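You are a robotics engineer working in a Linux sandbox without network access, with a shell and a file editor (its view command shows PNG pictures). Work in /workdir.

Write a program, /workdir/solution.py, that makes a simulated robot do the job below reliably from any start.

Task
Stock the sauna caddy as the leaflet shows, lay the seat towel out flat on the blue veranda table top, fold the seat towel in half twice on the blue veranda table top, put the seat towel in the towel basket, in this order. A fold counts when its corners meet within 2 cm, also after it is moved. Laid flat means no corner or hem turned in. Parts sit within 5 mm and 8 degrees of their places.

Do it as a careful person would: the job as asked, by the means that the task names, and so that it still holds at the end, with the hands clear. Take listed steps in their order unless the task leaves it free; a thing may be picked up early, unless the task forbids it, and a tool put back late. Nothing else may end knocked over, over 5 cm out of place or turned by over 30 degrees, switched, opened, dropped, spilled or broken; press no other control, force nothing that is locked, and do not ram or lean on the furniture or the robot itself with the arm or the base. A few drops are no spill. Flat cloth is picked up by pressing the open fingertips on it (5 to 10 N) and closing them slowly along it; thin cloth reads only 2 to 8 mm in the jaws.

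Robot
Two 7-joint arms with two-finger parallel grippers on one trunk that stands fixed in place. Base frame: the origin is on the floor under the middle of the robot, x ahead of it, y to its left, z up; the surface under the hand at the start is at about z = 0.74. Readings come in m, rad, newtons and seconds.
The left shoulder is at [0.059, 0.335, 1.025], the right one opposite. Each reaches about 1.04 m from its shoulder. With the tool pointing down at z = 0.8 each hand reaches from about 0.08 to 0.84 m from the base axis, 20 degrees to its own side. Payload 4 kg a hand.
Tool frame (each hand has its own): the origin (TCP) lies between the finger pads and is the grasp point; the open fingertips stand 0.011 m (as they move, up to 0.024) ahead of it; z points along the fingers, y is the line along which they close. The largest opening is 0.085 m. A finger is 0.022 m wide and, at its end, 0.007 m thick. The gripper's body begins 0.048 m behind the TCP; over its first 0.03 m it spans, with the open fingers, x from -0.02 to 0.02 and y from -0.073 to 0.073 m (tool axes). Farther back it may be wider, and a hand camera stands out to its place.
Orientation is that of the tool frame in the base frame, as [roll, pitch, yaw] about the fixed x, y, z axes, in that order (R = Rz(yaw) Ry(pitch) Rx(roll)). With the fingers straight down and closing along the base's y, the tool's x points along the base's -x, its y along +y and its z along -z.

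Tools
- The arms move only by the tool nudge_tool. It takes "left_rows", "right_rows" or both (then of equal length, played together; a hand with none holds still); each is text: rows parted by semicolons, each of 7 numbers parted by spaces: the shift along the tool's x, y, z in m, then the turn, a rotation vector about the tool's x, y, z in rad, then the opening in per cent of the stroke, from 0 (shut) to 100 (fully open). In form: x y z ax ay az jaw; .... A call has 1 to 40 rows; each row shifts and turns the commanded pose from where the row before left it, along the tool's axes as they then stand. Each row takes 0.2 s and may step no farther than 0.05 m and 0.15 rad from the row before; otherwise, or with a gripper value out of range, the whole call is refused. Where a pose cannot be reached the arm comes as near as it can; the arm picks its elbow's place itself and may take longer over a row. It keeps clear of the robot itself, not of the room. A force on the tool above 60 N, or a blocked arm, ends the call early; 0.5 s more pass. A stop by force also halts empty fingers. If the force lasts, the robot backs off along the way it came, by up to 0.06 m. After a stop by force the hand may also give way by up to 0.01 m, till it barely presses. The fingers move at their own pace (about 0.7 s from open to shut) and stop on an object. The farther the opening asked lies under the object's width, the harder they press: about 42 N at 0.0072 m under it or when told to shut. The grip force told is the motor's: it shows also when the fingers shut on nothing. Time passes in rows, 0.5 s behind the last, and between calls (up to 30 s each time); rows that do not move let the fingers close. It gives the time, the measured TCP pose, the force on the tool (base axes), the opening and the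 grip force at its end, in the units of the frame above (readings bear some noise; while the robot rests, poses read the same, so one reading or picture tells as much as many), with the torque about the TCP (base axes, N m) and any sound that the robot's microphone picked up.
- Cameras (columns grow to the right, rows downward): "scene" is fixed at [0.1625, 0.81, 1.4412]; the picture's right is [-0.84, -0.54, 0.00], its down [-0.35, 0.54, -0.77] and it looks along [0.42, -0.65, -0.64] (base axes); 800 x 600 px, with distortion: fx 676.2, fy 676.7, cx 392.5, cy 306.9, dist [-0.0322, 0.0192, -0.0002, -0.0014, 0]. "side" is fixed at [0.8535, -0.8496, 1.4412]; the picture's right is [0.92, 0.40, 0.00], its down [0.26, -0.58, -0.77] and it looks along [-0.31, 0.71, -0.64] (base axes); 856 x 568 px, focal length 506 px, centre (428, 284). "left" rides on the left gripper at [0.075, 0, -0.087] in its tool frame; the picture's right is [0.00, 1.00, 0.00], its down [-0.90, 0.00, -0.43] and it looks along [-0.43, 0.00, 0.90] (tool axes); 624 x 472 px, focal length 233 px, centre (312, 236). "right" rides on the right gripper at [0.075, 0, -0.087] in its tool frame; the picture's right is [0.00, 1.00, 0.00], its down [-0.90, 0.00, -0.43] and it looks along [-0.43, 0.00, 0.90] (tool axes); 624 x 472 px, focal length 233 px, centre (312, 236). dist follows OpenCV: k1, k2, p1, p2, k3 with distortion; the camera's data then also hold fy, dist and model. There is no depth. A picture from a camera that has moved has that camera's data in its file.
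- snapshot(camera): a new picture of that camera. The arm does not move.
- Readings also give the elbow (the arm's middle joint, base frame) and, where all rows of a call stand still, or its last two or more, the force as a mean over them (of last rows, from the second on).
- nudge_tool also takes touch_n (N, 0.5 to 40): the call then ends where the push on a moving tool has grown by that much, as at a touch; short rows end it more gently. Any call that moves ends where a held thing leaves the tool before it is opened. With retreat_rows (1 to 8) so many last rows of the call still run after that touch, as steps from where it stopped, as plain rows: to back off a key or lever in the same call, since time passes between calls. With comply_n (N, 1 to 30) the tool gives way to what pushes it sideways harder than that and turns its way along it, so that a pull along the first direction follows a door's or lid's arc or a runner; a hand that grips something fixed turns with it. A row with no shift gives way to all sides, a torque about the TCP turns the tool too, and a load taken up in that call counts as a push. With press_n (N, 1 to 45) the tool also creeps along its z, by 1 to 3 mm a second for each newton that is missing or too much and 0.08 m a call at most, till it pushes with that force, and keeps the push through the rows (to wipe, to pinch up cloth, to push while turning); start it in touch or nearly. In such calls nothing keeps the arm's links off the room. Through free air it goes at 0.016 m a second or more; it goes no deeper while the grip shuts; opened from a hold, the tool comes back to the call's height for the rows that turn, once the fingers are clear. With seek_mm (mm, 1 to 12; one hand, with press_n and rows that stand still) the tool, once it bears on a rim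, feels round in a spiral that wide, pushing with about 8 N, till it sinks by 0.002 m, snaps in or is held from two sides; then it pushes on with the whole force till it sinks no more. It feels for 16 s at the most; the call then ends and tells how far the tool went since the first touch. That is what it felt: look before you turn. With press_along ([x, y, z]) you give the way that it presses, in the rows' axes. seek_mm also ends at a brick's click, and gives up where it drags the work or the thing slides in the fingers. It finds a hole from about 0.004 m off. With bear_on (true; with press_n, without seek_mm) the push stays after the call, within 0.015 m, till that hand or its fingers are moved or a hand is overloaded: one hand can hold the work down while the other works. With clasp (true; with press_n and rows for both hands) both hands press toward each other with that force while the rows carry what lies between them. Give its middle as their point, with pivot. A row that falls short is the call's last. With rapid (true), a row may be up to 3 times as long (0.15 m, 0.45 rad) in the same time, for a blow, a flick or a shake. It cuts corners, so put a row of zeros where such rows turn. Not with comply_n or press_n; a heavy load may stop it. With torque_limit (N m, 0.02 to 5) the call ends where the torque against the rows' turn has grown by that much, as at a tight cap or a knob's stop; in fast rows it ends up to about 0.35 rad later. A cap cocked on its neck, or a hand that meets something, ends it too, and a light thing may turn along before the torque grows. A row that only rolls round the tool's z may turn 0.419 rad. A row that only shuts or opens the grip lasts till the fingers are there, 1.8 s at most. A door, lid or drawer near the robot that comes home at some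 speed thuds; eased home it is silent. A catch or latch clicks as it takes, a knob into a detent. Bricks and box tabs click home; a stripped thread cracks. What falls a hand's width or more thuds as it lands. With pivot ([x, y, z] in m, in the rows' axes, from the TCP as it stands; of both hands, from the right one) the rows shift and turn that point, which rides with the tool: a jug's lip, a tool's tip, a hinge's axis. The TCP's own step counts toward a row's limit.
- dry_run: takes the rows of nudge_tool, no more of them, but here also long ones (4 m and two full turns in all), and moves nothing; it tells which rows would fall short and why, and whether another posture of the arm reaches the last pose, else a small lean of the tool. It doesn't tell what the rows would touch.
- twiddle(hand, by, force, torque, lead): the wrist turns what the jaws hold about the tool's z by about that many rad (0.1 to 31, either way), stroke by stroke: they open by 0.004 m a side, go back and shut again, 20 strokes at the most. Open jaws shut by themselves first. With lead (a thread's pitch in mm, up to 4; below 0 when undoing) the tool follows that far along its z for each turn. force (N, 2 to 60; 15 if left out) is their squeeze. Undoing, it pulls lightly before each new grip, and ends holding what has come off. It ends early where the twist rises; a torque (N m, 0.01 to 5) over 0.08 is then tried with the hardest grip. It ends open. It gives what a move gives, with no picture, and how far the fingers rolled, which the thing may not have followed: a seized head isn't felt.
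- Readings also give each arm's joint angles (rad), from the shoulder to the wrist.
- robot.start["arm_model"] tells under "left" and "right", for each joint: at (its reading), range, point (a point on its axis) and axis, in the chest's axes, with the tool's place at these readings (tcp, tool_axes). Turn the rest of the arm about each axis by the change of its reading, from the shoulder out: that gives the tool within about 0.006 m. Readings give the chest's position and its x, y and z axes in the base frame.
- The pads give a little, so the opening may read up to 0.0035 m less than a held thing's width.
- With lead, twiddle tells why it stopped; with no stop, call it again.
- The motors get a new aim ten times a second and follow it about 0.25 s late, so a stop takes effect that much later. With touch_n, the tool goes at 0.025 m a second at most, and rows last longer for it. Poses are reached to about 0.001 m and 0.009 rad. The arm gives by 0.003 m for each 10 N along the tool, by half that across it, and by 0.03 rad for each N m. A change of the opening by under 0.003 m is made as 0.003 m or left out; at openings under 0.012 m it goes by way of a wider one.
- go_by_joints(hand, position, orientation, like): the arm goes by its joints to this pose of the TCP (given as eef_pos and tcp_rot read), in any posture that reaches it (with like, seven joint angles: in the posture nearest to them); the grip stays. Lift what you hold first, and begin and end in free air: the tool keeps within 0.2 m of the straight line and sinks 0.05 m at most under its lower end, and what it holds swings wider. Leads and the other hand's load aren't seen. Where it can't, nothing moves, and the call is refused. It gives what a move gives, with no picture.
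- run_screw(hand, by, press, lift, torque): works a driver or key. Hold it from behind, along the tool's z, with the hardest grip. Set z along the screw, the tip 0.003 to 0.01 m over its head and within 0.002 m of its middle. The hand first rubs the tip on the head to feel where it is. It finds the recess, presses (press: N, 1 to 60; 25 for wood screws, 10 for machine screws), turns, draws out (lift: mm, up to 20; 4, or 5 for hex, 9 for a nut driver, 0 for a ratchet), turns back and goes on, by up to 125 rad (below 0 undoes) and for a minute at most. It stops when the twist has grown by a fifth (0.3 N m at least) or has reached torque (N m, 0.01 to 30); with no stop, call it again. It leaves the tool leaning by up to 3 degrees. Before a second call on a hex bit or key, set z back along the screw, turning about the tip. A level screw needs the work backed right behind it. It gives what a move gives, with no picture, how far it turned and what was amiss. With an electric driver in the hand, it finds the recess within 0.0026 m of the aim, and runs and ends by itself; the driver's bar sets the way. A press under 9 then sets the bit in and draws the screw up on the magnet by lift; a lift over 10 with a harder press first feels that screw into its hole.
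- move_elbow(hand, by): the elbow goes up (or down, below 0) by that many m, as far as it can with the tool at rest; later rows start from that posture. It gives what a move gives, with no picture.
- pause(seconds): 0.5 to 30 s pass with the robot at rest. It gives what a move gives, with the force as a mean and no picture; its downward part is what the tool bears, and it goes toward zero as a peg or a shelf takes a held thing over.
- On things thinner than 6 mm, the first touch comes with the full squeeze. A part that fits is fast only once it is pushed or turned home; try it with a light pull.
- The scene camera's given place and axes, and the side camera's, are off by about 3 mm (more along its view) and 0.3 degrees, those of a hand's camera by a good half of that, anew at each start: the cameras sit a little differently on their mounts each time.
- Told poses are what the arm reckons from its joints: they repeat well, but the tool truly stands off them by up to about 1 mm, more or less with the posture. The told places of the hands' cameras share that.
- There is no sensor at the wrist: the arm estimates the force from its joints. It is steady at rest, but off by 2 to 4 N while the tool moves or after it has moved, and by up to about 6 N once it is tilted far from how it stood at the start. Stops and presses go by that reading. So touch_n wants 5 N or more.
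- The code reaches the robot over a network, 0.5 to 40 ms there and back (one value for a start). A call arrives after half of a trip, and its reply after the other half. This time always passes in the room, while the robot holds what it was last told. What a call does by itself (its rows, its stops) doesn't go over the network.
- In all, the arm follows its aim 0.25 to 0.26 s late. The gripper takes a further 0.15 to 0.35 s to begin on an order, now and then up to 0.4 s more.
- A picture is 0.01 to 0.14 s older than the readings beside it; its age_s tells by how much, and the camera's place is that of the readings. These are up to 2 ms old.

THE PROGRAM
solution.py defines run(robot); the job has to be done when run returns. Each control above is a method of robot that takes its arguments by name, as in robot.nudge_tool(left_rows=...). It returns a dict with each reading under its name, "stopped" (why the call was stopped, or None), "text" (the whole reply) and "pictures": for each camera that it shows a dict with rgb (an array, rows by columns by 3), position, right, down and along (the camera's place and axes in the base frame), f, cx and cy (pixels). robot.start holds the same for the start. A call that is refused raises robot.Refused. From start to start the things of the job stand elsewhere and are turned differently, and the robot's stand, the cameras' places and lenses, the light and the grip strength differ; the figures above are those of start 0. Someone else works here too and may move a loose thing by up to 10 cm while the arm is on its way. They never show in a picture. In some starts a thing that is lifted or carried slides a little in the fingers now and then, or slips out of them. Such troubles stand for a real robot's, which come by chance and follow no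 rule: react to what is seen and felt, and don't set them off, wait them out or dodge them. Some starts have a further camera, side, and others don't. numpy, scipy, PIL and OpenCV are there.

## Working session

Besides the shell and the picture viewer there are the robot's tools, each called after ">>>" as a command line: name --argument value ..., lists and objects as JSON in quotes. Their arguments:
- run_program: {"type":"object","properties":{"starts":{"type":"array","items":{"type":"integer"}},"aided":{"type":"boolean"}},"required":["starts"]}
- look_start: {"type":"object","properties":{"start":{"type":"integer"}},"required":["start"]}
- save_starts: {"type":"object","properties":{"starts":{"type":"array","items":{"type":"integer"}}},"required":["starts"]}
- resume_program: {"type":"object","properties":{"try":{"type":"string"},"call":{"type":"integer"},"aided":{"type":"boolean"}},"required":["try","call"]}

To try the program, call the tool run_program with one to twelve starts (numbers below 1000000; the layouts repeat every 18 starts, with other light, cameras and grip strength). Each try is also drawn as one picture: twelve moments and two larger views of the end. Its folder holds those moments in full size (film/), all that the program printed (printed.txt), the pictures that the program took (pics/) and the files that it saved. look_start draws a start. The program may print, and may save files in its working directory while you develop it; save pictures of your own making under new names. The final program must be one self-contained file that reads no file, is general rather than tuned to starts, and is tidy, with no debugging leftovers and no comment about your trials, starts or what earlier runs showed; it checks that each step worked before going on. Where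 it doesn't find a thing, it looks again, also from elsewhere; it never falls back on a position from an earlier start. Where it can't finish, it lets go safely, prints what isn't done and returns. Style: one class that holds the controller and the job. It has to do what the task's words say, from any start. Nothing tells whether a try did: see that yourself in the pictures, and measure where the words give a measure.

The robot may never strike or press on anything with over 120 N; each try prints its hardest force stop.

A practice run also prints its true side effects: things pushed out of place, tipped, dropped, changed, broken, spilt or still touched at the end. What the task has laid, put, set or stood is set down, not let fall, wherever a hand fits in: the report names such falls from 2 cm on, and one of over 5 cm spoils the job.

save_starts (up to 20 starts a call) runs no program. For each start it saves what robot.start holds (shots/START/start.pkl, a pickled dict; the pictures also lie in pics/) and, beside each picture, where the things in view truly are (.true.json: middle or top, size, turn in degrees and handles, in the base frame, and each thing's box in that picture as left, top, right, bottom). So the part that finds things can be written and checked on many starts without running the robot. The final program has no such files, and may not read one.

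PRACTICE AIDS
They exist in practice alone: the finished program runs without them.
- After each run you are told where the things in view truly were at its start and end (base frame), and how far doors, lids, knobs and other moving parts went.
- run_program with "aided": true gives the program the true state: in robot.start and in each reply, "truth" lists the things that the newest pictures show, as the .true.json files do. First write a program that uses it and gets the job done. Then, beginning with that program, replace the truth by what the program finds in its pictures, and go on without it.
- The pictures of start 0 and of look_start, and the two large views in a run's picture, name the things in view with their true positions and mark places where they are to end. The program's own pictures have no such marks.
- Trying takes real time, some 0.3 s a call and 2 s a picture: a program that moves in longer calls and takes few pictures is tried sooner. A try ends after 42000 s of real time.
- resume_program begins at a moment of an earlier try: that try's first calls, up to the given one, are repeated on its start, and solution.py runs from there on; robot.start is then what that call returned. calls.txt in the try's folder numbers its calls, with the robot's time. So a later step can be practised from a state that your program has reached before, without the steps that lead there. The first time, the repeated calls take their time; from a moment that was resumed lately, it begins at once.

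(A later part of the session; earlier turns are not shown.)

```bash
cd /workdir; sed -n 860,1190p dev/core.py
```

```text
    def obstacles(self, spared):
        """All but one part, as upright posts: rows of x, y, radius, top."""
        posts = [(*place, radius(part), TABLE + height(part)) for part, place in self.loose.items() if part != spared]
        posts += [(*placed(self.caddy, part.hole), radius(part), CADDY_FLOOR + height(part))
                  for part in self.stocked if part != spared]
        posts += [(*place, 0.003, CADDY_TOP) for place in spaced(placed(self.caddy, SQUARE * CADDY_SIZE), 0.01)]
        if self.leaflet is not None:
            face = plane_grid((0.0, -0.21), (0.181, 0.211), 0.015).reshape(-1, 2)
            posts += list(np.c_[placed(self.leaflet, face), np.full(len(face), 0.01), TABLE + 0.015 + 1.45 * face[:, 0]])
        if self.basket is not None:
            posts += [(*place, 0.005, TABLE + BASKET[2]) for place in spaced(placed(self.basket, SQUARE * BASKET[:2]), 0.01)]
        return np.array(posts).reshape(-1, 4)

    def clearance(self, pose, cloud, posts):
        """The least distance between a hand's points at a pose and the posts."""
        points = pose[:3] + cloud @ tool_axes(pose).T
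        beside = np.linalg.norm(points[:, None, :2] - posts[:, :2], axis=-1) - posts[:, 2]
        return np.maximum(beside, points[:, None, 2] - posts[:, 3]).min(initial=1.0)

    def roomiest(self, part, poses):
        """Of some poses of the left hand on a part, the one with the most room and the least lean; None if none is in reach."""
        boxes, posts = hand_boxes(poses[0].gap), self.obstacles(part)
        cloud = np.vstack([box_points(boxes[:6], 0.012), box_points(boxes[6:], 0.025)])
        posts = posts[np.linalg.norm(posts[:, :2] - poses[0][:2], axis=1) < 0.25]
        best = (-np.inf, None)
        for pose in poses:
            yaw, slack = self.wrist_yaw("left", pose, pose.yaw)
            if slack > 0 and min(self.spare_reach("left", pose._replace(z=pose.z + lift)) for lift in (0.0, CARRY)) > 0:
                merit = (min(self.clearance(pose, cloud, posts), 0.018) - 0.012 * np.hypot(pose.pitch, pose.roll)
                         - 0.0008 * abs(yaw - self.goal["left"].yaw) - 0.0004 * abs(yaw - 1.5))
                if merit > best[0]:
                    best = merit, pose._replace(yaw=yaw)
        return best[1]

    def plan_grip(self, part, foot, pitches, play):
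        """The pose in which the left hand best holds a part that stands at a place."""
        levels = foot[2] + part.tips + 0.011 * np.abs(np.sin(pitches)) + tip_reach(2 * radius(part)) * np.cos(pitches)
        return self.roomiest(part, [Pose(*foot[:2], level, yaw, pitch, 0.0, 2 * (radius(part) + play))
                                    for level, pitch in zip(levels, pitches) for yaw in np.arange(0, 2 * np.pi, np.pi / 24)])

    def survey(self, turn):
        """Pictures of the table's left half; each turn takes them from other places."""
        views = []
        dx, dy = 0.05 * min(turn, 1) * heading(2.4 * turn)
        self.home("left")
        for x, y, pitch in ((0.38, 0.42, 0.2), (0.35, 0.26, 0.1), (0.38, 0.06, 0.2), (0.57, 0.1, 0.0), (0.58, 0.42, 0.0)):
            place = np.array([x + dx, y + dy])
            self.go("left", Pose(*place, 1.07, max(bearing(place - SHOULDER["left"][:2]) + 0.25, 0.0), pitch), rest=1)
            views.append(self.look("left"))
        return views

    def occupied(self, points):
        """Which table points the caddy and the leaflet take up."""
        taken = (np.abs(within(self.caddy, points)) < np.add(CADDY_SIZE, 0.03) / 2).all(-1)
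        if self.leaflet is not None:
            local = within(self.leaflet, points)
            taken |= (local[..., 0] > -0.01) & (np.abs(local[..., 1]) < LEAFLET[1] / 2)
        return taken

    def find_parts(self, views):
        """Note where the parts stand that are not yet in the caddy."""
        grid = plane_grid((0.18, -0.25), (0.9, 0.76), 0.002)
        taken = self.occupied(grid)
        guesses = []
        for part in PARTS:
            if part not in self.stocked:
                rings = ring_match(views, part, grid, 0.002) * ~taken
                best = peaks(rings, 60, 5)
                feet = raised(grid[best], TABLE)
                for foot in feet[np.argsort(-rings[best] * (0.15 + colour_match(views, part, feet)))[:5]]:
                    foot, support = locate_part(views, part, foot, 0.005)
                    guesses.append((support ** 2 * colour_match(views, part, foot[None])[0], support, part, foot[:2]))
        self.loose = {}
        for merit, support, part, place in sorted(guesses, key=lambda guess: -guess[0]):
            apart = all(np.linalg.norm(place - other) > 0.03 for other in self.loose.values())
            if part not in self.loose and apart and support > 0.3 and merit > 0.06:
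                self.loose[part] = place
                self.note("found", part.name, place, round(support, 2), round(merit, 3))

    def take_stock(self, turn):
        """Find the caddy, the leaflet and the loose parts, and stand a fallen part up. Returns whether stocking can go on."""
        views = self.survey(turn)
        leaflet, contrast = find_leaflet(views)
        if contrast > 0.3:
            self.leaflet = leaflet
        caddy, support = max((self.find_caddy(view) for view in (views[0], views[-1])), key=lambda fit: fit[1])
        self.note("leaflet", leaflet, round(contrast, 2), "caddy", caddy, round(support, 2))
        if support < 0.45:
            return False
        self.caddy = caddy
        if not self.mount["left"].any():
            self.calibrate([views[0], views[-1]])
            views = [remounted(view, self.mount["left"]) for view in views]
        self.find_parts(views)
        return not any(self.stand_up(part, views) for part in PARTS[len(self.stocked):] if part not in self.loose)

    def holds(self, part):
        return abs(self.width("left") - 2 * radius(part) + 0.001) < 0.0035

    def hover(self, grip):
        pose, now = grip._replace(z=TALLEST + 0.045 + 0.04 * abs(grip.pitch)), self.goal["left"]
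        self.go("left", now._replace(z=max(now.z, pose.z)), pose, rest=1)

    def take(self, part, grip):
        """Come down on a part, grip it and lift it. Returns the pose of the grip, or None if the hand is empty."""
        self.go("left", grip._replace(z=self.goal["left"].z - 0.015))
        if self.go("left", grip, touch_n=8):
            self.set_gap("left", 2 * radius(part) - 0.006)
            self.note("shut", self.width("left"), self.state["left_finger_force"])
            grip = self.goal["left"]
            if self.holds(part) and self.go("left", grip._replace(z=grip.z + CARRY)) and self.holds(part):
                return grip
        self.set_down(part, grip)
        return None

    def set_down(self, part, pose):
        """Carry a part, if it is still held, over a pose and lower it till it touches; then let go. Returns whether it was held."""
        now = self.goal["left"]
        path = [pose._replace(z=pose.z + lift, gap=now.gap) for lift in (CARRY, 0.035, -0.006)]
        if self.holds(part) and self.go("left", now._replace(z=max(now.z, path[0].z)), *path[:2], rest=1):
            self.go("left", path[2], touch_n=6)
        held = self.holds(part)
        self.let_go(part)
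        return held

    def stand_up(self, part, views):
        """Look for a part that has fallen over, lay it in the open, and tip it upright there. Returns whether it was found."""
        grid = plane_grid((0.2, -0.3), (0.9, 0.76), 0.008)
        covered = grid[(bareness(views, raised(grid, TABLE + radius(part))) < 0.25) & ~self.occupied(grid)]
        merit, middle, angle = find_lying(views, part, covered[cdist(covered, self.obstacles(part)[:, :2]).min(1) > 0.015])
        self.note("lying", part.name, merit, middle, angle)
        if merit < 0.06:
            return False
        merit, middle, angle = locate_lying(views + 3 * [self.look_down("left", middle, 0.87)], part, middle, angle, 0.004)
        self.note("lying close", merit, middle, angle)
        anchor = middle + (part.tips - height(part) / 2) * heading(angle)
        free = 0.008 * cv2.distanceTransform(np.uint8(bareness(views, raised(grid, TABLE)) > 0.4), cv2.DIST_L2, 3)
        spot = grid[peaks(np.minimum(free, 0.1) - 0.1 * np.linalg.norm(grid - (0.48, 0.25), axis=-1), 1, 1)][0]
        sideways = bearing(spot - SHOULDER["left"][:2]) + np.outer((1, -1), np.linspace(1.1, 2.0, 5)).ravel()
        first = self.roomiest(part, [astride(part, anchor + along * heading(angle), radius(part), angle + turn, *lean)
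                                     for along, turn, *lean in product((0, -0.018, 0.015), (0, np.pi), (0, 0.35, -0.35), (0, 0.2, -0.2))])
        second, upright = (self.roomiest(part, [astride(part, spot, level, yaw, pitch) for yaw in sideways])
                           for level, pitch in ((radius(part), -np.pi / 4), (part.tips, np.pi / 4)))
        self.note("righting", spot, first, second, upright)
        if first and second and upright:
            turn = second.yaw - angle
            laid = Pose(*placed(np.r_[spot, turn], first[:2] - anchor), first.z, self.wrist_yaw("left", spot, first.yaw + turn)[0], *first[4:])
            for grip, pose in ((first, laid), (second, upright)):
                self.hover(grip)
                if not (self.take(part, grip) and self.set_down(part, pose)):
                    break
        return True

    def pick(self, part):
        """Take up a standing part. Returns the pose of the grip, or None if the hand is empty."""
        foot = raised(self.loose[part], TABLE)
        grip = self.plan_grip(part, foot, (0.0, 0.2, -0.2, 0.35, -0.35), 0.008)
        if grip is None:
            return None
        self.hover(grip)
        seen, support = locate_part([self.look("left")], part, foot, 0.012)
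        self.note("hover", part.name, np.round(grip, 3), np.round((seen - foot) * 1000, 1), round(support, 2))
        return self.take(part, grip._replace(x=seen[0], y=seen[1])) if support > 0.3 else None

    def check_caddy(self):
        """Look whether the caddy still stands where it stood, and follow it if it has moved a little."""
        frame, support = self.fit_caddy([self.look("left")], self.caddy, (4, 2, 1.5))
        self.note("caddy", np.round((frame - self.caddy) * 1000, 1), round(support, 2))
        if support > 0.4:
            self.caddy = frame
        return support > 0.25 and np.linalg.norm(frame[:2] - self.caddy[:2]) < 0.0015

    def seat(self, part, pose):
        """Lower the held part into its hole, feeling round it if the part meets the rim."""
        hole = placed(self.caddy, part.hole)
        for offset in ((0, 0), (0.002, 0), (-0.002, 0), (0, 0.002), (0, -0.002), (0.004, 0), (-0.004, 0)):
            x, y = placed(np.r_[hole, pose.yaw], offset)
            aim = pose._replace(x=x, y=y)
            self.go("left", self.goal["left"]._replace(z=pose.z + 0.024), aim._replace(z=pose.z + 0.024), rest=1)
            self.go("left", aim._replace(z=pose.z - 0.004), touch_n=6)
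            self.note("down", offset, np.round((self.tool("left")[0] - aim[:3]) * 1000, 1))
            if self.tool("left")[0][2] < pose.z + 0.011:
                return True
        return False

    def let_go(self, part):
        self.set_gap("left", 2 * radius(part) + 0.008)
        self.rise("left", TALLEST + 0.045 + 0.04 * abs(self.goal["left"].pitch))

    def stock(self, part):
        """Move a part from the table to its hole. Returns whether it sits there."""
        grip = self.pick(part)
        if grip is None:
            return False
        hole = raised(placed(self.caddy, part.hole), CADDY_FLOOR)
        pose = self.plan_grip(part, hole, (grip.pitch,), 0.004)
        if pose is not None:
            pose = pose._replace(gap=grip.gap)
            if self.go("left", pose._replace(z=grip.z + CARRY), rest=1) and self.holds(part) and self.check_caddy():
                x, y = placed(self.caddy, part.hole)
                self.go("left", pose._replace(x=x, y=y, z=pose.z + 0.035), rest=1)
                if self.holds(part) and self.check_caddy() and self.seat(part, pose):
                    self.let_go(part)
                    hole[:2] = placed(self.caddy, part.hole)
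                    seen, support = locate_part([self.look("left")], part, hole, 0.006)
                    self.note("after", np.round((seen - hole) * 1000, 1), round(support, 2))
                    return support > 0.25
        self.set_down(part, grip)
        return False

    def stock_caddy(self):
        """Put the parts in their holes in the leaflet's order, looking anew after each setback."""
        for turn in range(10):
            if self.take_stock(turn):
                for part in PARTS[len(self.stocked):]:
                    if part not in self.loose or not self.stock(part):
                        self.note("SETBACK", part.name)
                        break
                    del self.loose[part]
                    self.stocked.append(part)
                else:
                    return True
        return False

    # ---- seeing the towel ----

    def room(self, points):
        """How far table points lie from the front edge, the basket, the caddy and the leaflet."""
        def from_box(frame, size):
            return np.linalg.norm(np.maximum(np.abs(within(frame, points)) - np.array(size[:2]) / 2, 0), axis=-1)

        stand = np.r_[placed(self.leaflet, (0.2, 0.0)), self.leaflet[2]]
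        return np.stack([points[..., 0] - self.front, from_box(self.basket, BASKET), from_box(self.caddy, CADDY_SIZE),
                         from_box(stand, (0.4, LEAFLET[1]))], -1)

    def look_down(self, hand, place, z):
        """A picture of the table round a place, at which the fingers point from a height."""
        away = unit(place - SHOULDER[hand][:2])
        yaw = SIDE[hand] * max(0.0, SIDE[hand] * bearing(away) + 0.25)
        for back in np.arange(0, 0.3, 0.01):
            pose = self.leaning(hand, place - back * away, z - TABLE, yaw, STROKE)
            if (z - TABLE) * np.linalg.norm(tool_axes(pose)[:2, 2]) < back + 0.005:
                break
        self.go(hand, pose, rest=2)
        return self.look(hand)

    def find_site(self):
        """Find the basket and the table's edge, and choose where the towel is to lie. Returns whether that worked."""
        for turn in range(4):
            shift = 0.05 * min(turn, 1) * heading(2.4 * turn)
            views = [self.look_down("right", shift + place, 1.12) for place in ((0.36, -0.2), (0.55, -0.3))]
            front, (basket, contrast) = table_front(views[0]), find_basket(views)
            self.note("front", front, "basket", basket, round(contrast, 2))
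            if front is not None and contrast > 0.4:
                self.front, self.basket = front, basket
                sites = plane_grid((0.35, -0.25), (0.65, 0.25), 0.005).reshape(-1, 2)
                spare = self.room(sites[:, None] + spaced(SQUARE * TOWEL[::-1], 0.02)).min(1) - (0.055, 0.08, 0.09, 0.06)
                crowding = np.sum(np.minimum(spare, 0) ** 2, axis=1) + 0.02 * np.sum((sites - (0.48, 0.0)) ** 2, axis=1)
                self.site = sites[np.argmin(crowding)]
                self.note("site", self.site, spare[np.argmin(crowding)])
                self.park("right")
                return True
        return False

    def map_towel(self, view):
        grid = plane_grid((self.front, self.basket[1] - 0.2), (self.front + TABLE_DEPTH - 0.05, self.caddy[1] + 0.1), CELL)
        room = self.room(grid)
        blueness = sample(view["tint"], project(view, raised(grid, TABLE)))[..., 1]
        wood = cv2.dilate(np.uint8(blueness < np.percentile(blueness, 80) - 0.55), np.ones((5, 5))) > 0
        return map_cloth(view, grid, np.all(room >= (0.005, 0.0, 0.008, 0.008), axis=-1) & ~(wood & (room[..., 1] < 0.05)))

    def see_towel(self, place, z=1.13, hand="left"):
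        """Look at the towel, from higher up or farther aside until all of it shows."""
        cloth = None
        for turn in range(4):
            cloth = self.map_towel(self.look_down(hand, place + (0.01, 0.0), min(z + 0.04 * turn, 1.2)))
            if cloth is None:
                place = self.site + 0.12 * heading(2.4 * turn)
            elif cloth.cut:
                place = (cloth.outline.min(0) + cloth.outline.max(0)) / 2
            else:
                break
        self.tell("round")
        return cloth

    def follow_basket(self):
        """Look where the basket stands now."""
        basket, contrast = find_basket([self.look_down("right", self.basket[:2], 1.08)], *(self.basket + np.outer((-1, 1), (0.13, 0.13, 0.6))))
        self.note("basket now", np.round(1000 * (basket - self.basket)), round(contrast, 2))
        if contrast > 0.4:
            self.basket = basket

    # ---- handling the towel ----

    def leaning(self, hand, place, lift, yaw, gap, tilt=(0.0, 0.0), other=None):
        """The most upright reachable pose with the fingertips over a place, clear of the other arm if its pose is given.

        Near the table both fingertips stay equally high, but for a tilt that is asked."""
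        azimuth = bearing(np.subtract(place, SHOULDER[hand][:2]))
        yaw = azimuth + SIDE[hand] * np.clip(SIDE[hand] * (yaw - azimuth), 0.13, 5.95)
        away = heading(azimuth - yaw) * np.sign(np.linalg.norm(place - 0.32 * np.array(tilt) - SHOULDER[hand][:2]) - 0.35)
        ways = [unit(away * (1, 0)), away] if lift < 0.03 and (gap > 0.037 or place[0] < self.front + 0.03) else [away]
        for way, lean in ((way, lean) for way in ways for lean in np.arange(0, 0.6 if way[1] == 0 else 1.2, 0.02)):
            slope = np.sin(lean) * way + tilt @ spin(yaw)
            ahead, aside = unit(slope) * min(np.linalg.norm(slope), 0.94)
            pose = Pose(0, 0, 0, yaw, np.arcsin(ahead / np.sqrt(1 - aside ** 2)), np.arcsin(aside), gap)
            axes = tool_axes(pose)
            tips = raised(place, TABLE + lift + np.abs(axes[2, :2]) @ (0.011, gap / 2 + 0.005))
            pose = Pose(*(tips - tip_reach(gap) * axes[:, 2]), *pose[3:])
            clear = other is None or cdist([wrist(pose)], forearm(OTHER[hand], other)).min() > 0.115
            if clear and self.spare_reach(hand, pose) > 0.012:
                break
        return pose

    def nearest_yaw(self, hand, place, way):
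        """The yaw nearest to the hand's own in which its fingers close along a way."""
        yaws = [self.wrist_yaw(hand, place, bearing(way) + turn) for turn in (np.pi / 2, -np.pi / 2)]
        return sorted(yaws, key=lambda choice: abs(choice[0] - self.goal[hand].yaw) + 10 * (choice[1] < 0))[0][0]

    def fits(self, hand, pose):
        """Whether a hand reaches a pose and has room there."""
        posts = self.obstacles(None)
        posts = posts[np.linalg.norm(posts[:, :2] - pose[:2], axis=1) < 0.2]
        return self.spare_reach(hand, pose) > 0.01 and self.clearance(pose, box_points(hand_boxes(pose.gap), 0.02), posts) > 0.004

    def apart(self, *poses):
        """The least distance between the hands in two poses."""
        one, other = (pose[:3] + box_points(hand_boxes(pose.gap), 0.025) @ tool_axes(pose).T for pose in poses)
        return cdist(one, other).min()
```

```bash
cd /workdir; sed -n 1190,1520p dev/core.py
```

```text
    def park(self, *hands):
        """Take empty hands up and out of the way."""
        paths = {}
        for hand in hands:
            now = self.goal[hand]
            paths[hand] = [now if now.z > 0.88 else self.leaning(hand, now[:2], 0.13, now.yaw, now.gap),
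                           self.park_pose(hand)._replace(gap=STROKE)]
        arrived = self.move(paths)
        for hand in hands:
            if not arrived or np.abs(np.subtract(self.state[hand + "_joint angles"], POSTURE)[[0, 2, 4]]).max() > 0.9:
                self.note("HOME", hand, self.state[hand + "_joint angles"])
                self.home(hand)

    def make_way_for(self, hand):
        """Swing the other arm out, so that a hand can work all over the table."""
        self.park(*SIDE)
        self.go(OTHER[hand], Pose(0.3, -0.6 * SIDE[hand], 1.12, -1.1 * SIDE[hand]))

    def hands_at(self, hold, gap):
        """Both hands' poses in a hold. Close together they lean apart, and the nearer one gives way to the other."""
        line = heading(hold.angle)
        places = {hand: hold[:2] + SIDE[hand] * hold.span / 2 * line for hand in SIDE}
        far, near = sorted(SIDE, key=lambda hand: -places[hand][0])
        splay, tilt, inward = 2.5 * (0.17 - hold.span), hold.tilt * forward(hold), SIDE[near] * line
        spots = {hand: (places[hand], hold.lift + SIDE[hand] * hold.cant / 2, hold.angle + self.twist[hand], gap) for hand in SIDE}
        poses = {far: self.leaning(far, *spots[far], tilt + max(splay, hold.splay) * inward)}
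        splay = max(2 * splay - tool_axes(poses[far])[:2, 2] @ inward, hold.splay)
        poses[near] = self.leaning(near, *spots[near], tilt - splay * inward, poses[far])
        return {hand: poses[hand] for hand in SIDE}

    def carry(self, *holds, gap=0.0, pace=0.04, **options):
        """Lead both hands together through some holds. Returns whether they arrived."""
        steps = []
        for hold in holds:
            change = np.subtract(hold, self.hold)
            count = int(np.ceil(max((np.linalg.norm(change[:3]) + abs(change[4]) / 2) / pace, abs(change[3]) / 0.1, 1)))
            steps += [self.hands_at(Hold(*(self.hold + change * (k + 1) / count)), gap) for k in range(count)]
            self.hold = hold
        return self.move({hand: [step[hand] for step in steps] for hand in SIDE}, **options)

    def fingertips(self, hand):
        """Where a hand's shut fingertips are, as x, y and height over the table."""
        place, axes = self.tool(hand)
        return place + tip_reach(0) * axes[:, 2] - TABLE * UP

    def measure_hold(self):
        """Take the hold from where the shut fingertips are."""
        self.hold = hold_between(*map(self.fingertips, SIDE))

    def grips(self, *hands):
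        return all(self.goal[hand].gap == 0 and 0.0007 < self.width(hand) < 0.014 for hand in hands)

    def pinch(self, poses, drift=(0.0, 0.0), most=STROKE):
        """Close the fingertips slowly along the cloth and ease it off the table. Returns whether all hands have cloth.

        With a drift, the hands move that way as they close, so that the fingers on that side stand still."""
        closing = {}
        for hand, pose in poses.items():
            self.go(hand, pose._replace(z=pose.z - 0.006), touch_n=6)
            self.note("touch", hand, np.round(pose, 3), round(self.tool(hand)[0][2] - pose.z, 4))
            gaps = np.linspace(pose.gap, 0.0, 1 + round(pose.gap / 0.0056))
            late = np.r_[gaps[0], gaps[:-1]]  # the fingers follow a row behind the arm
            sag = np.abs(tool_axes(pose)[2, 1:]) @ [late / 2, [tip_reach(gap) for gap in late]]
            levels = self.tool(hand)[0][2] - 0.0035 + 0.8 * (sag - sag[0])
            places = pose[:2] + np.outer(pose.gap - late, drift) / 2 + np.outer(np.arange(len(gaps)) % 2, 0.001 * heading(pose.yaw))
            closing[hand] = [Pose(*place, z, *pose[3:6], gap) for place, z, gap in zip(places, levels, gaps)]
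        self.move(closing, rest=3, stroking=True)
        self.note("shut", [(self.width(hand), self.state[hand + "_ft_force"]) for hand in poses])
        if max(map(self.width, poses)) > most:
            self.peek(*poses)
            return False
        self.move({hand: [path[-1]._replace(z=path[-1].z + rise) for rise in np.geomspace(0.0015, 0.02, 9)]
                   for hand, path in closing.items()}, rest=1)
        self.note("eased", [self.width(hand) for hand in poses])
        self.peek(*poses)
        return self.grips(*poses)

    def drop(self, *hands):
        """Open the fingers where they are and leave."""
        self.move({hand: [self.goal[hand]._replace(z=self.goal[hand].z + 0.001, gap=0.03)] for hand in hands}, rest=3)
        self.park(*hands)

    def pinch_tip(self, hand, tip, inward):
        """Pinch the cloth just inside a tip of its outline, and deeper in if that fails."""
        for depth in (0.02, 0.035, 0.06):
            place = tip + depth * inward
            pose = self.leaning(hand, place, 0.0, self.nearest_yaw(hand, place, inward), 0.04)
            if self.fits(hand, pose) and pose.x > self.front + 0.015 and self.apart(pose, self.goal[OTHER[hand]]) > 0.03:
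                above = self.leaning(hand, place, 0.14, pose.yaw, pose.gap)
                if self.go(hand, above, pose._replace(z=pose.z + 0.04)) and self.pinch({hand: pose}):
                    return True
                self.set_gap(hand, 0.04, rest=2)
                self.go(hand, above)
        return False

    def choose_twist(self, holds, gap):
        """Turn each hand's camera inward or outward, so that both have room in some holds. Returns whether they do."""
        options = {hand: [] for hand in SIDE}
        for halves in range(-1, 4):
            self.twist = {hand: SIDE[hand] * np.pi * halves for hand in SIDE}
            for hand in SIDE:
                poses = [self.hands_at(hold, gap)[hand] for hold in holds]
                strain = max(abs(pose.yaw - hold.angle - self.twist[hand]) for pose, hold in zip(poses, holds))
                if strain < 0.5 and all(self.fits(hand, pose) for pose in poses):
                    options[hand].append((self.twist[hand], 0.05 * strain + 0.0005 * halves, poses))
        best = -np.inf
        for (left, left_cost, left_poses), (right, right_cost, right_poses) in product(*options.values()):
            apart = min(0.05, *map(self.apart, left_poses, right_poses))
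            if apart > 0.02 and apart - left_cost - right_cost > best:
                best, self.twist = apart - left_cost - right_cost, {"left": left, "right": right}
        return best > -np.inf

    def plan_lay(self, grip, gap, end, way, length, sweep):
        """The holds that lift cloth till a length hangs free, draw it down along a way to an end and sweep on from there.

        Away from the robot it is drawn up over the table's edge, which combs its free hem out.
        Returns None where the hands have no room."""
        if way[0] > 0.5:
            high = Hold(max(self.front - 0.04, CROSSBAR + 0.016), end.y, length + 0.05, end.angle, grip.span)
            down = [high._replace(lift=length - 0.065), high._replace(x=self.front + 0.02, lift=length - 0.06),
                    high._replace(x=self.front + 0.45 * length, lift=0.72 * length)]
        else:
            high = Hold(*(end[:2] - (length + 0.035) * way), length + 0.05, end.angle, grip.span)
            down = [high._replace(lift=length + 0.012), shifted(high, 0.05 * way)._replace(lift=length - 0.012)]
        plan = Lay(grip, [Hold(*(2 * np.array(grip[:2]) + high[:2]) / 3, high.lift, grip.angle, grip.span), high],
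                   down + [shifted(end, -0.02 * way, 0.022), end], [shifted(end, ahead * way)._replace(lift=lift) for ahead, lift in sweep])
        if grip.x - grip.span / 2 * abs(np.cos(grip.angle)) > self.front + 0.012 and self.choose_twist([grip, *plan.up, *plan.down, *plan.off], gap):
            return plan
        self.note("no room", np.round(grip, 3), np.round(end, 3))
        return None

    def approach(self, hold, gap):
        """Bring both open hands over a hold. Returns whether they got there."""
        self.park(*SIDE)
        self.hold = READY
        ready = self.move({hand: [pose] for hand, pose in self.hands_at(self.hold, gap).items()})
        ready = ready and self.carry(hold._replace(lift=0.14), gap=gap)
        self.hold = hold._replace(lift=0.02)
        return ready

    def pinch_pair(self, hold, gap, most=0.009):
        """Pinch the cloth at both places of a hold, whose tilt pins it under the forward or the rear fingers.

        Returns whether both jaws have cloth."""
        poses, drift = self.hands_at(hold, gap), np.sign(hold.tilt) * forward(hold)
        ready = self.approach(hold, gap) and self.move({hand: [pose._replace(z=pose.z + 0.025)] for hand, pose in poses.items()}, rest=1)
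        self.hold = shifted(self.hold, gap / 2 * drift)
        return ready and self.pinch(poses, drift, most)

    def lay(self, plan, gap):
        """Pinch the cloth and carry out a planned lay. Returns whether both hands kept it to the end."""
        if not self.pinch_pair(plan.grip, gap):
            self.drop(*SIDE)
            return False
        held = self.carry(self.hold._replace(lift=0.05), *plan.up, rest=5) and self.grips(*SIDE)
        self.note("hung", held, [self.width(hand) for hand in SIDE])
        held = held and self.carry(plan.down[0], pace=0.02, rest=1)
        if held and self.carry(*plan.down[1:], pace=0.025) and self.grips(*SIDE):
            self.release(*plan.off)
            return True
        self.abandon()
        return False

    def release(self, hold, *sweep):
        """Open the fingers on the way to a hold, sweep on through more holds, and leave."""
        self.carry(hold, gap=0.03, rest=3)
        if sweep:
            self.carry(*sweep, gap=0.03, pace=0.012)
        self.carry(self.hold._replace(lift=0.15, tilt=0.0), gap=0.03)
        self.park(*SIDE)

    def abandon(self):
        """Set down in the clear whatever the hands still hold."""
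        holding = [hand for hand in SIDE if self.grips(hand)]
        if holding and all(self.goal[hand].gap == 0 for hand in SIDE):
            self.measure_hold()
            aside = sum(SIDE[hand] for hand in holding) * self.hold.span / 2
            self.carry(self.hold._replace(lift=max(self.hold.lift, 0.25)),
                       Hold(self.site[0], self.site[1] - aside / 2, 0.4, np.pi / 2, self.hold.span))
        if len(holding) == 2:
            self.carry(Hold(self.site[0] + 0.08, self.site[1], 0.02, np.pi / 2, min(self.hold.span, 0.3)))
        elif holding:
            hand = holding[0]
            self.park(OTHER[hand])
            self.go(hand, *(self.leaning(hand, self.site + (ahead, SIDE[hand] * aside), lift, 0.0, 0.0)
                            for ahead, aside, lift in ((0.0, -0.05, 0.4), (0.05, 0.12, 0.02))))
        self.drop(*SIDE)

    def draw_out(self, hand):
        """Hang the towel from one hand, draw it along the table, and pinch its tail with the other hand."""
        way = np.array([0.0, SIDE[hand]])
        here, line = np.array(self.goal[hand][:2]), self.site + (0.02, 0.0)
        self.go(OTHER[hand], self.park_pose(OTHER[hand])._replace(y=line[1] - 0.45 * SIDE[hand], yaw=-0.6 * SIDE[hand]))
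        self.go(hand, self.leaning(hand, (2 * here + line) / 3, 0.2, self.goal[hand].yaw, 0.0),
                self.leaning(hand, line - 0.18 * way, 0.55, 0.0, 0.0), rest=4)
        if not self.grips(hand):
            return False
        self.go(hand, *(self.leaning(hand, line + along * way, lift, 0.0, 0.0) for along, lift in ((0.0, 0.4), (0.19, 0.19), (0.23, 0.16))),
                pace=0.035)
        cloth = self.map_towel(self.look_down(OTHER[hand], line - 0.16 * way + (0.03, 0.0), 1.02)) if self.grips(hand) else None
        self.tell("kite")
        if cloth is None:
            return False
        tail = find_tip(cloth, -way)
        corners = [corner for corner in find_corners(cloth) if (corner[0] - tail[0]) @ way < 0.05]
        self.note("corners", np.round(corners, 3).tolist())
        return self.pinch_tip(OTHER[hand], *min(corners or [tail], key=lambda corner: corner[0] @ way))

    def stretch(self):
        """Lift the towel by both hands and part them until it is taut. Returns whether both still have it."""
        self.measure_hold()
        self.twist = {hand: np.pi * np.round(self.goal[hand].yaw / np.pi) - np.pi / 2 for hand in SIDE}
        place = np.array(self.goal["left"][:2]), np.array(self.goal["right"][:2])
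        self.move({hand: [self.leaning(hand, at, 0.17, self.twist[hand] + self.hold.angle, 0.0)] for hand, at in zip(SIDE, place)})
        self.hold = self.hold._replace(lift=0.17)
        if self.grips(*SIDE) and self.carry(Hold(*self.site, 0.3, np.pi / 2, min(self.hold.span, 0.3))):
            self.carry(self.hold._replace(span=0.51), touch_n=5)
            self.measure_hold()
            self.note("span", self.hold.span)
            self.carry(self.hold._replace(span=self.hold.span - 0.012))
        return self.grips(*SIDE)

    def open_heap(self, cloth, turn):
        """Take the towel by a tip and by the corner that then hangs lowest, and lay it down stretched between them."""
        middle = cloth.outline.mean(0)
        tips = sorted((find_tip(cloth, heading(angle)) for angle in np.arange(0, 2 * np.pi, np.pi / 8)),
                      key=lambda found: -np.linalg.norm(found[0] - middle))
        tips = [(tip, inward) for tip, inward in tips[2 * (turn % 4):]
                if np.all(self.room(tip + 0.02 * inward) > (0.02, 0.06, 0.07, 0.05))]
        tip, inward = tips[0] if tips else (middle, unit(self.site - middle))
        hand = "left" if tip[1] > middle[1] else "right"
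        self.park(*SIDE)
        if not self.pinch_tip(hand, tip, inward):
            return self.park(hand)
        for passes in range(3):
            if not (self.draw_out(hand) and self.stretch()):
                return self.abandon()
            if self.hold.span > 0.36 or passes == 2:
                break
            self.carry(self.hold._replace(lift=0.06, span=min(self.hold.span, 0.28)))
            self.drop(hand)
            hand = OTHER[hand]
        line = self.site + (0.11, 0.0) + np.arange(-0.3, 0.3, 0.005)[:, None] * (0, 1)
        free = line[np.all(self.room(line) > (0.0, 0.075, 0.085, 0.045), axis=1) | (np.abs(line - self.site)[:, 1] < 0.15)]
        end = Hold(*free.mean(0), 0.008, np.pi / 2, min(self.hold.span, np.ptp(free[:, 1])))
        if not self.carry(shifted(end, (-0.3, 0.0), 0.31)._replace(span=self.hold.span), shifted(end, (-0.12, 0.0), 0.12), end, pace=0.03):
            return self.abandon()
        self.release(end)

    def lay_by_hem(self, cloth, hem, kind):
        """Take a hem with both hands and lay the towel out behind it. Returns whether there was room to try.

        The hands keep away from the corners, which would stay creased, except from sharp ones, where the layers meet."""
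        line, depth, gap = hem.line, 0.046, 0.058
        inward = leftward(line[-1] - line[0])
        for margin, short in product((0.065, 0.035), depth + np.array([0.0, 0.02, 0.04])):
            ends = [spaced(way, 0.016 if unit(leg(cloth, way[0], 0.07)) @ unit(leg(cloth, way[0], -0.07)) > 0.35 else margin)[1]
                    for way in (line, line[::-1])]
            right, left = sorted(ends, key=lambda end: end[1] + 0.4 * end[0] * (line[0, 1] + line[-1, 1]) / 2)
            edge = hold_between(*raised([left, right], 0.0))
            facing = np.sign(inward @ forward(edge))
            grip = shifted(edge, (depth - gap / 2) * facing * forward(edge))._replace(tilt=0.05 * facing)
            angle = np.pi / 2 if kind != "side" else 0.0 if left[0] > right[0] else np.pi
            way = heading(angle + np.pi / 2 if kind == "side" else np.pi * (kind == "near"))
            ahead = np.sign(way @ heading(angle - np.pi / 2))
            end = Hold(*(self.site + (hem.drop / 2 - short) * way), 0.01, angle, grip.span, LEAN * ahead)
            plan = self.plan_lay(grip, gap, end, way, hem.drop - depth + 0.015, ((0.004, 0.01), (0.05, 0.008)))
            if plan is not None:
                self.note("LAY", kind, "flip" if ahead * facing > 0 else "keep", way.round(), hem.drop, round(grip.span, 3))
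                self.last_lay = kind
                self.balked = [] if self.lay(plan, gap) else self.balked + [kind]
                return True
        return False

    def stroke(self, hand, tip, way, floor):
        """The poses of a pinned stroke toward a tip, by opening, push and slope; None where the hand has no room."""
        for swerve, turn in product((0.0, 0.35, -0.35, 0.7, -0.7), (0.0, np.pi)):
            along = way @ spin(swerve)
            yaw, slack = self.wrist_yaw(hand, tip, self.nearest_yaw(hand, tip, along) + turn)

            def pose(gap, lift, rise):
                return self.leaning(hand, tip + (gap / 2 - PIN) * along, floor + lift + min(rise, 0.0), yaw, gap,
                                    rise / np.hypot(gap + 0.007, rise) * along)

            if slack > 0.08 and (floor or all(self.fits(hand, pose(gap, 0.0, 0.004)) for gap in (0.014, STROKE))):
                return pose
        return None

    def iron(self, tips, floor=0.0):
        """Flatten tips of the cloth: one finger pins it, and as the jaws open the other one skims outward over the tip.

        `tips` has, for each hand, the point where a tip belongs, the way outward, and how deep it is turned in.
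        The outer finger rises as it meets a turned-in tip, to turn it like a page, and ends by pressing it down."""
        strokes = {hand: self.stroke(hand, tip, way, floor) for hand, (tip, way, _) in tips.items()}
        strokes = {hand: pose for hand, pose in strokes.items() if pose}
        self.note("iron", list(strokes), [round(1000 * tips[hand][2]) for hand in strokes])
        gaps = np.arange(0.012, PIN - 0.004, 0.004)
        if not strokes or not self.move({hand: [pose(gaps[0], lift, SKIM) for lift in (0.1, 0.03)]
                                         for hand, pose in strokes.items()}, rest=1):
            return
        paths = {}
        for hand, pose in strokes.items():
            self.go(hand, pose(gaps[0], -0.004, SKIM), touch_n=6)
            level = self.tool(hand)[0][2] - pose(gaps[0], 0.0, SKIM).z - 0.002
            self.note("level", hand, round(level + 0.002, 4))
            cut = tips[hand][2]
            rises = np.interp(gaps + 0.007 - PIN + 2 * cut, (0.003, 0.012), (0.0015, 0.011)) if cut else np.full(len(gaps), SKIM)
            steps = list(zip(gaps, rises)) + [(gaps[-1], rise) for rise in (rises[-1], SKIM, 0.0, -0.003, *[-0.005] * 4, SKIM)]
            paths[hand] = [pose(gap, level, rise)._replace(gap=next_gap) for (gap, rise), (next_gap, _) in zip(steps[:1] + steps, steps)]
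        self.move(paths, rest=2, stroking=True)
        self.peek(*strokes)
        for lift in (0.03, 0.1):
            self.move({hand: [pose(steps[-1][0], lift, SKIM)] for hand, pose in strokes.items()})

    def smooth(self, cloth, corners, least):
        """Iron those corners of the flat towel that lack some least length, two at a time."""
        self.park(*SIDE)
        for edge in edges(corners, heading(0.0)):
            cuts = cdist(edge, cloth.outline).min(1)
            self.iron({hand: (tip, unit(np.sign(within(np.r_[corners.mean(0), bearing(edge[1] - edge[0])], tip)) @ spin(-bearing(edge[1] - edge[0]))),
                              max(cut, 0.014) * (cut > 0.007))
                       for hand, tip, cut in zip(("right", "left"), edge, cuts) if cut >= least})
            self.peek(*SIDE)
        self.park(*SIDE)

    def lies_as(self, cloth, size, stray, misfit):
        """The corners, long side first, if the cloth lies as a rectangle of a size within some limits; otherwise None."""
        if cloth is None or cloth.cut:
            return None
        corners, strayed = fit_sheet(cloth)
```

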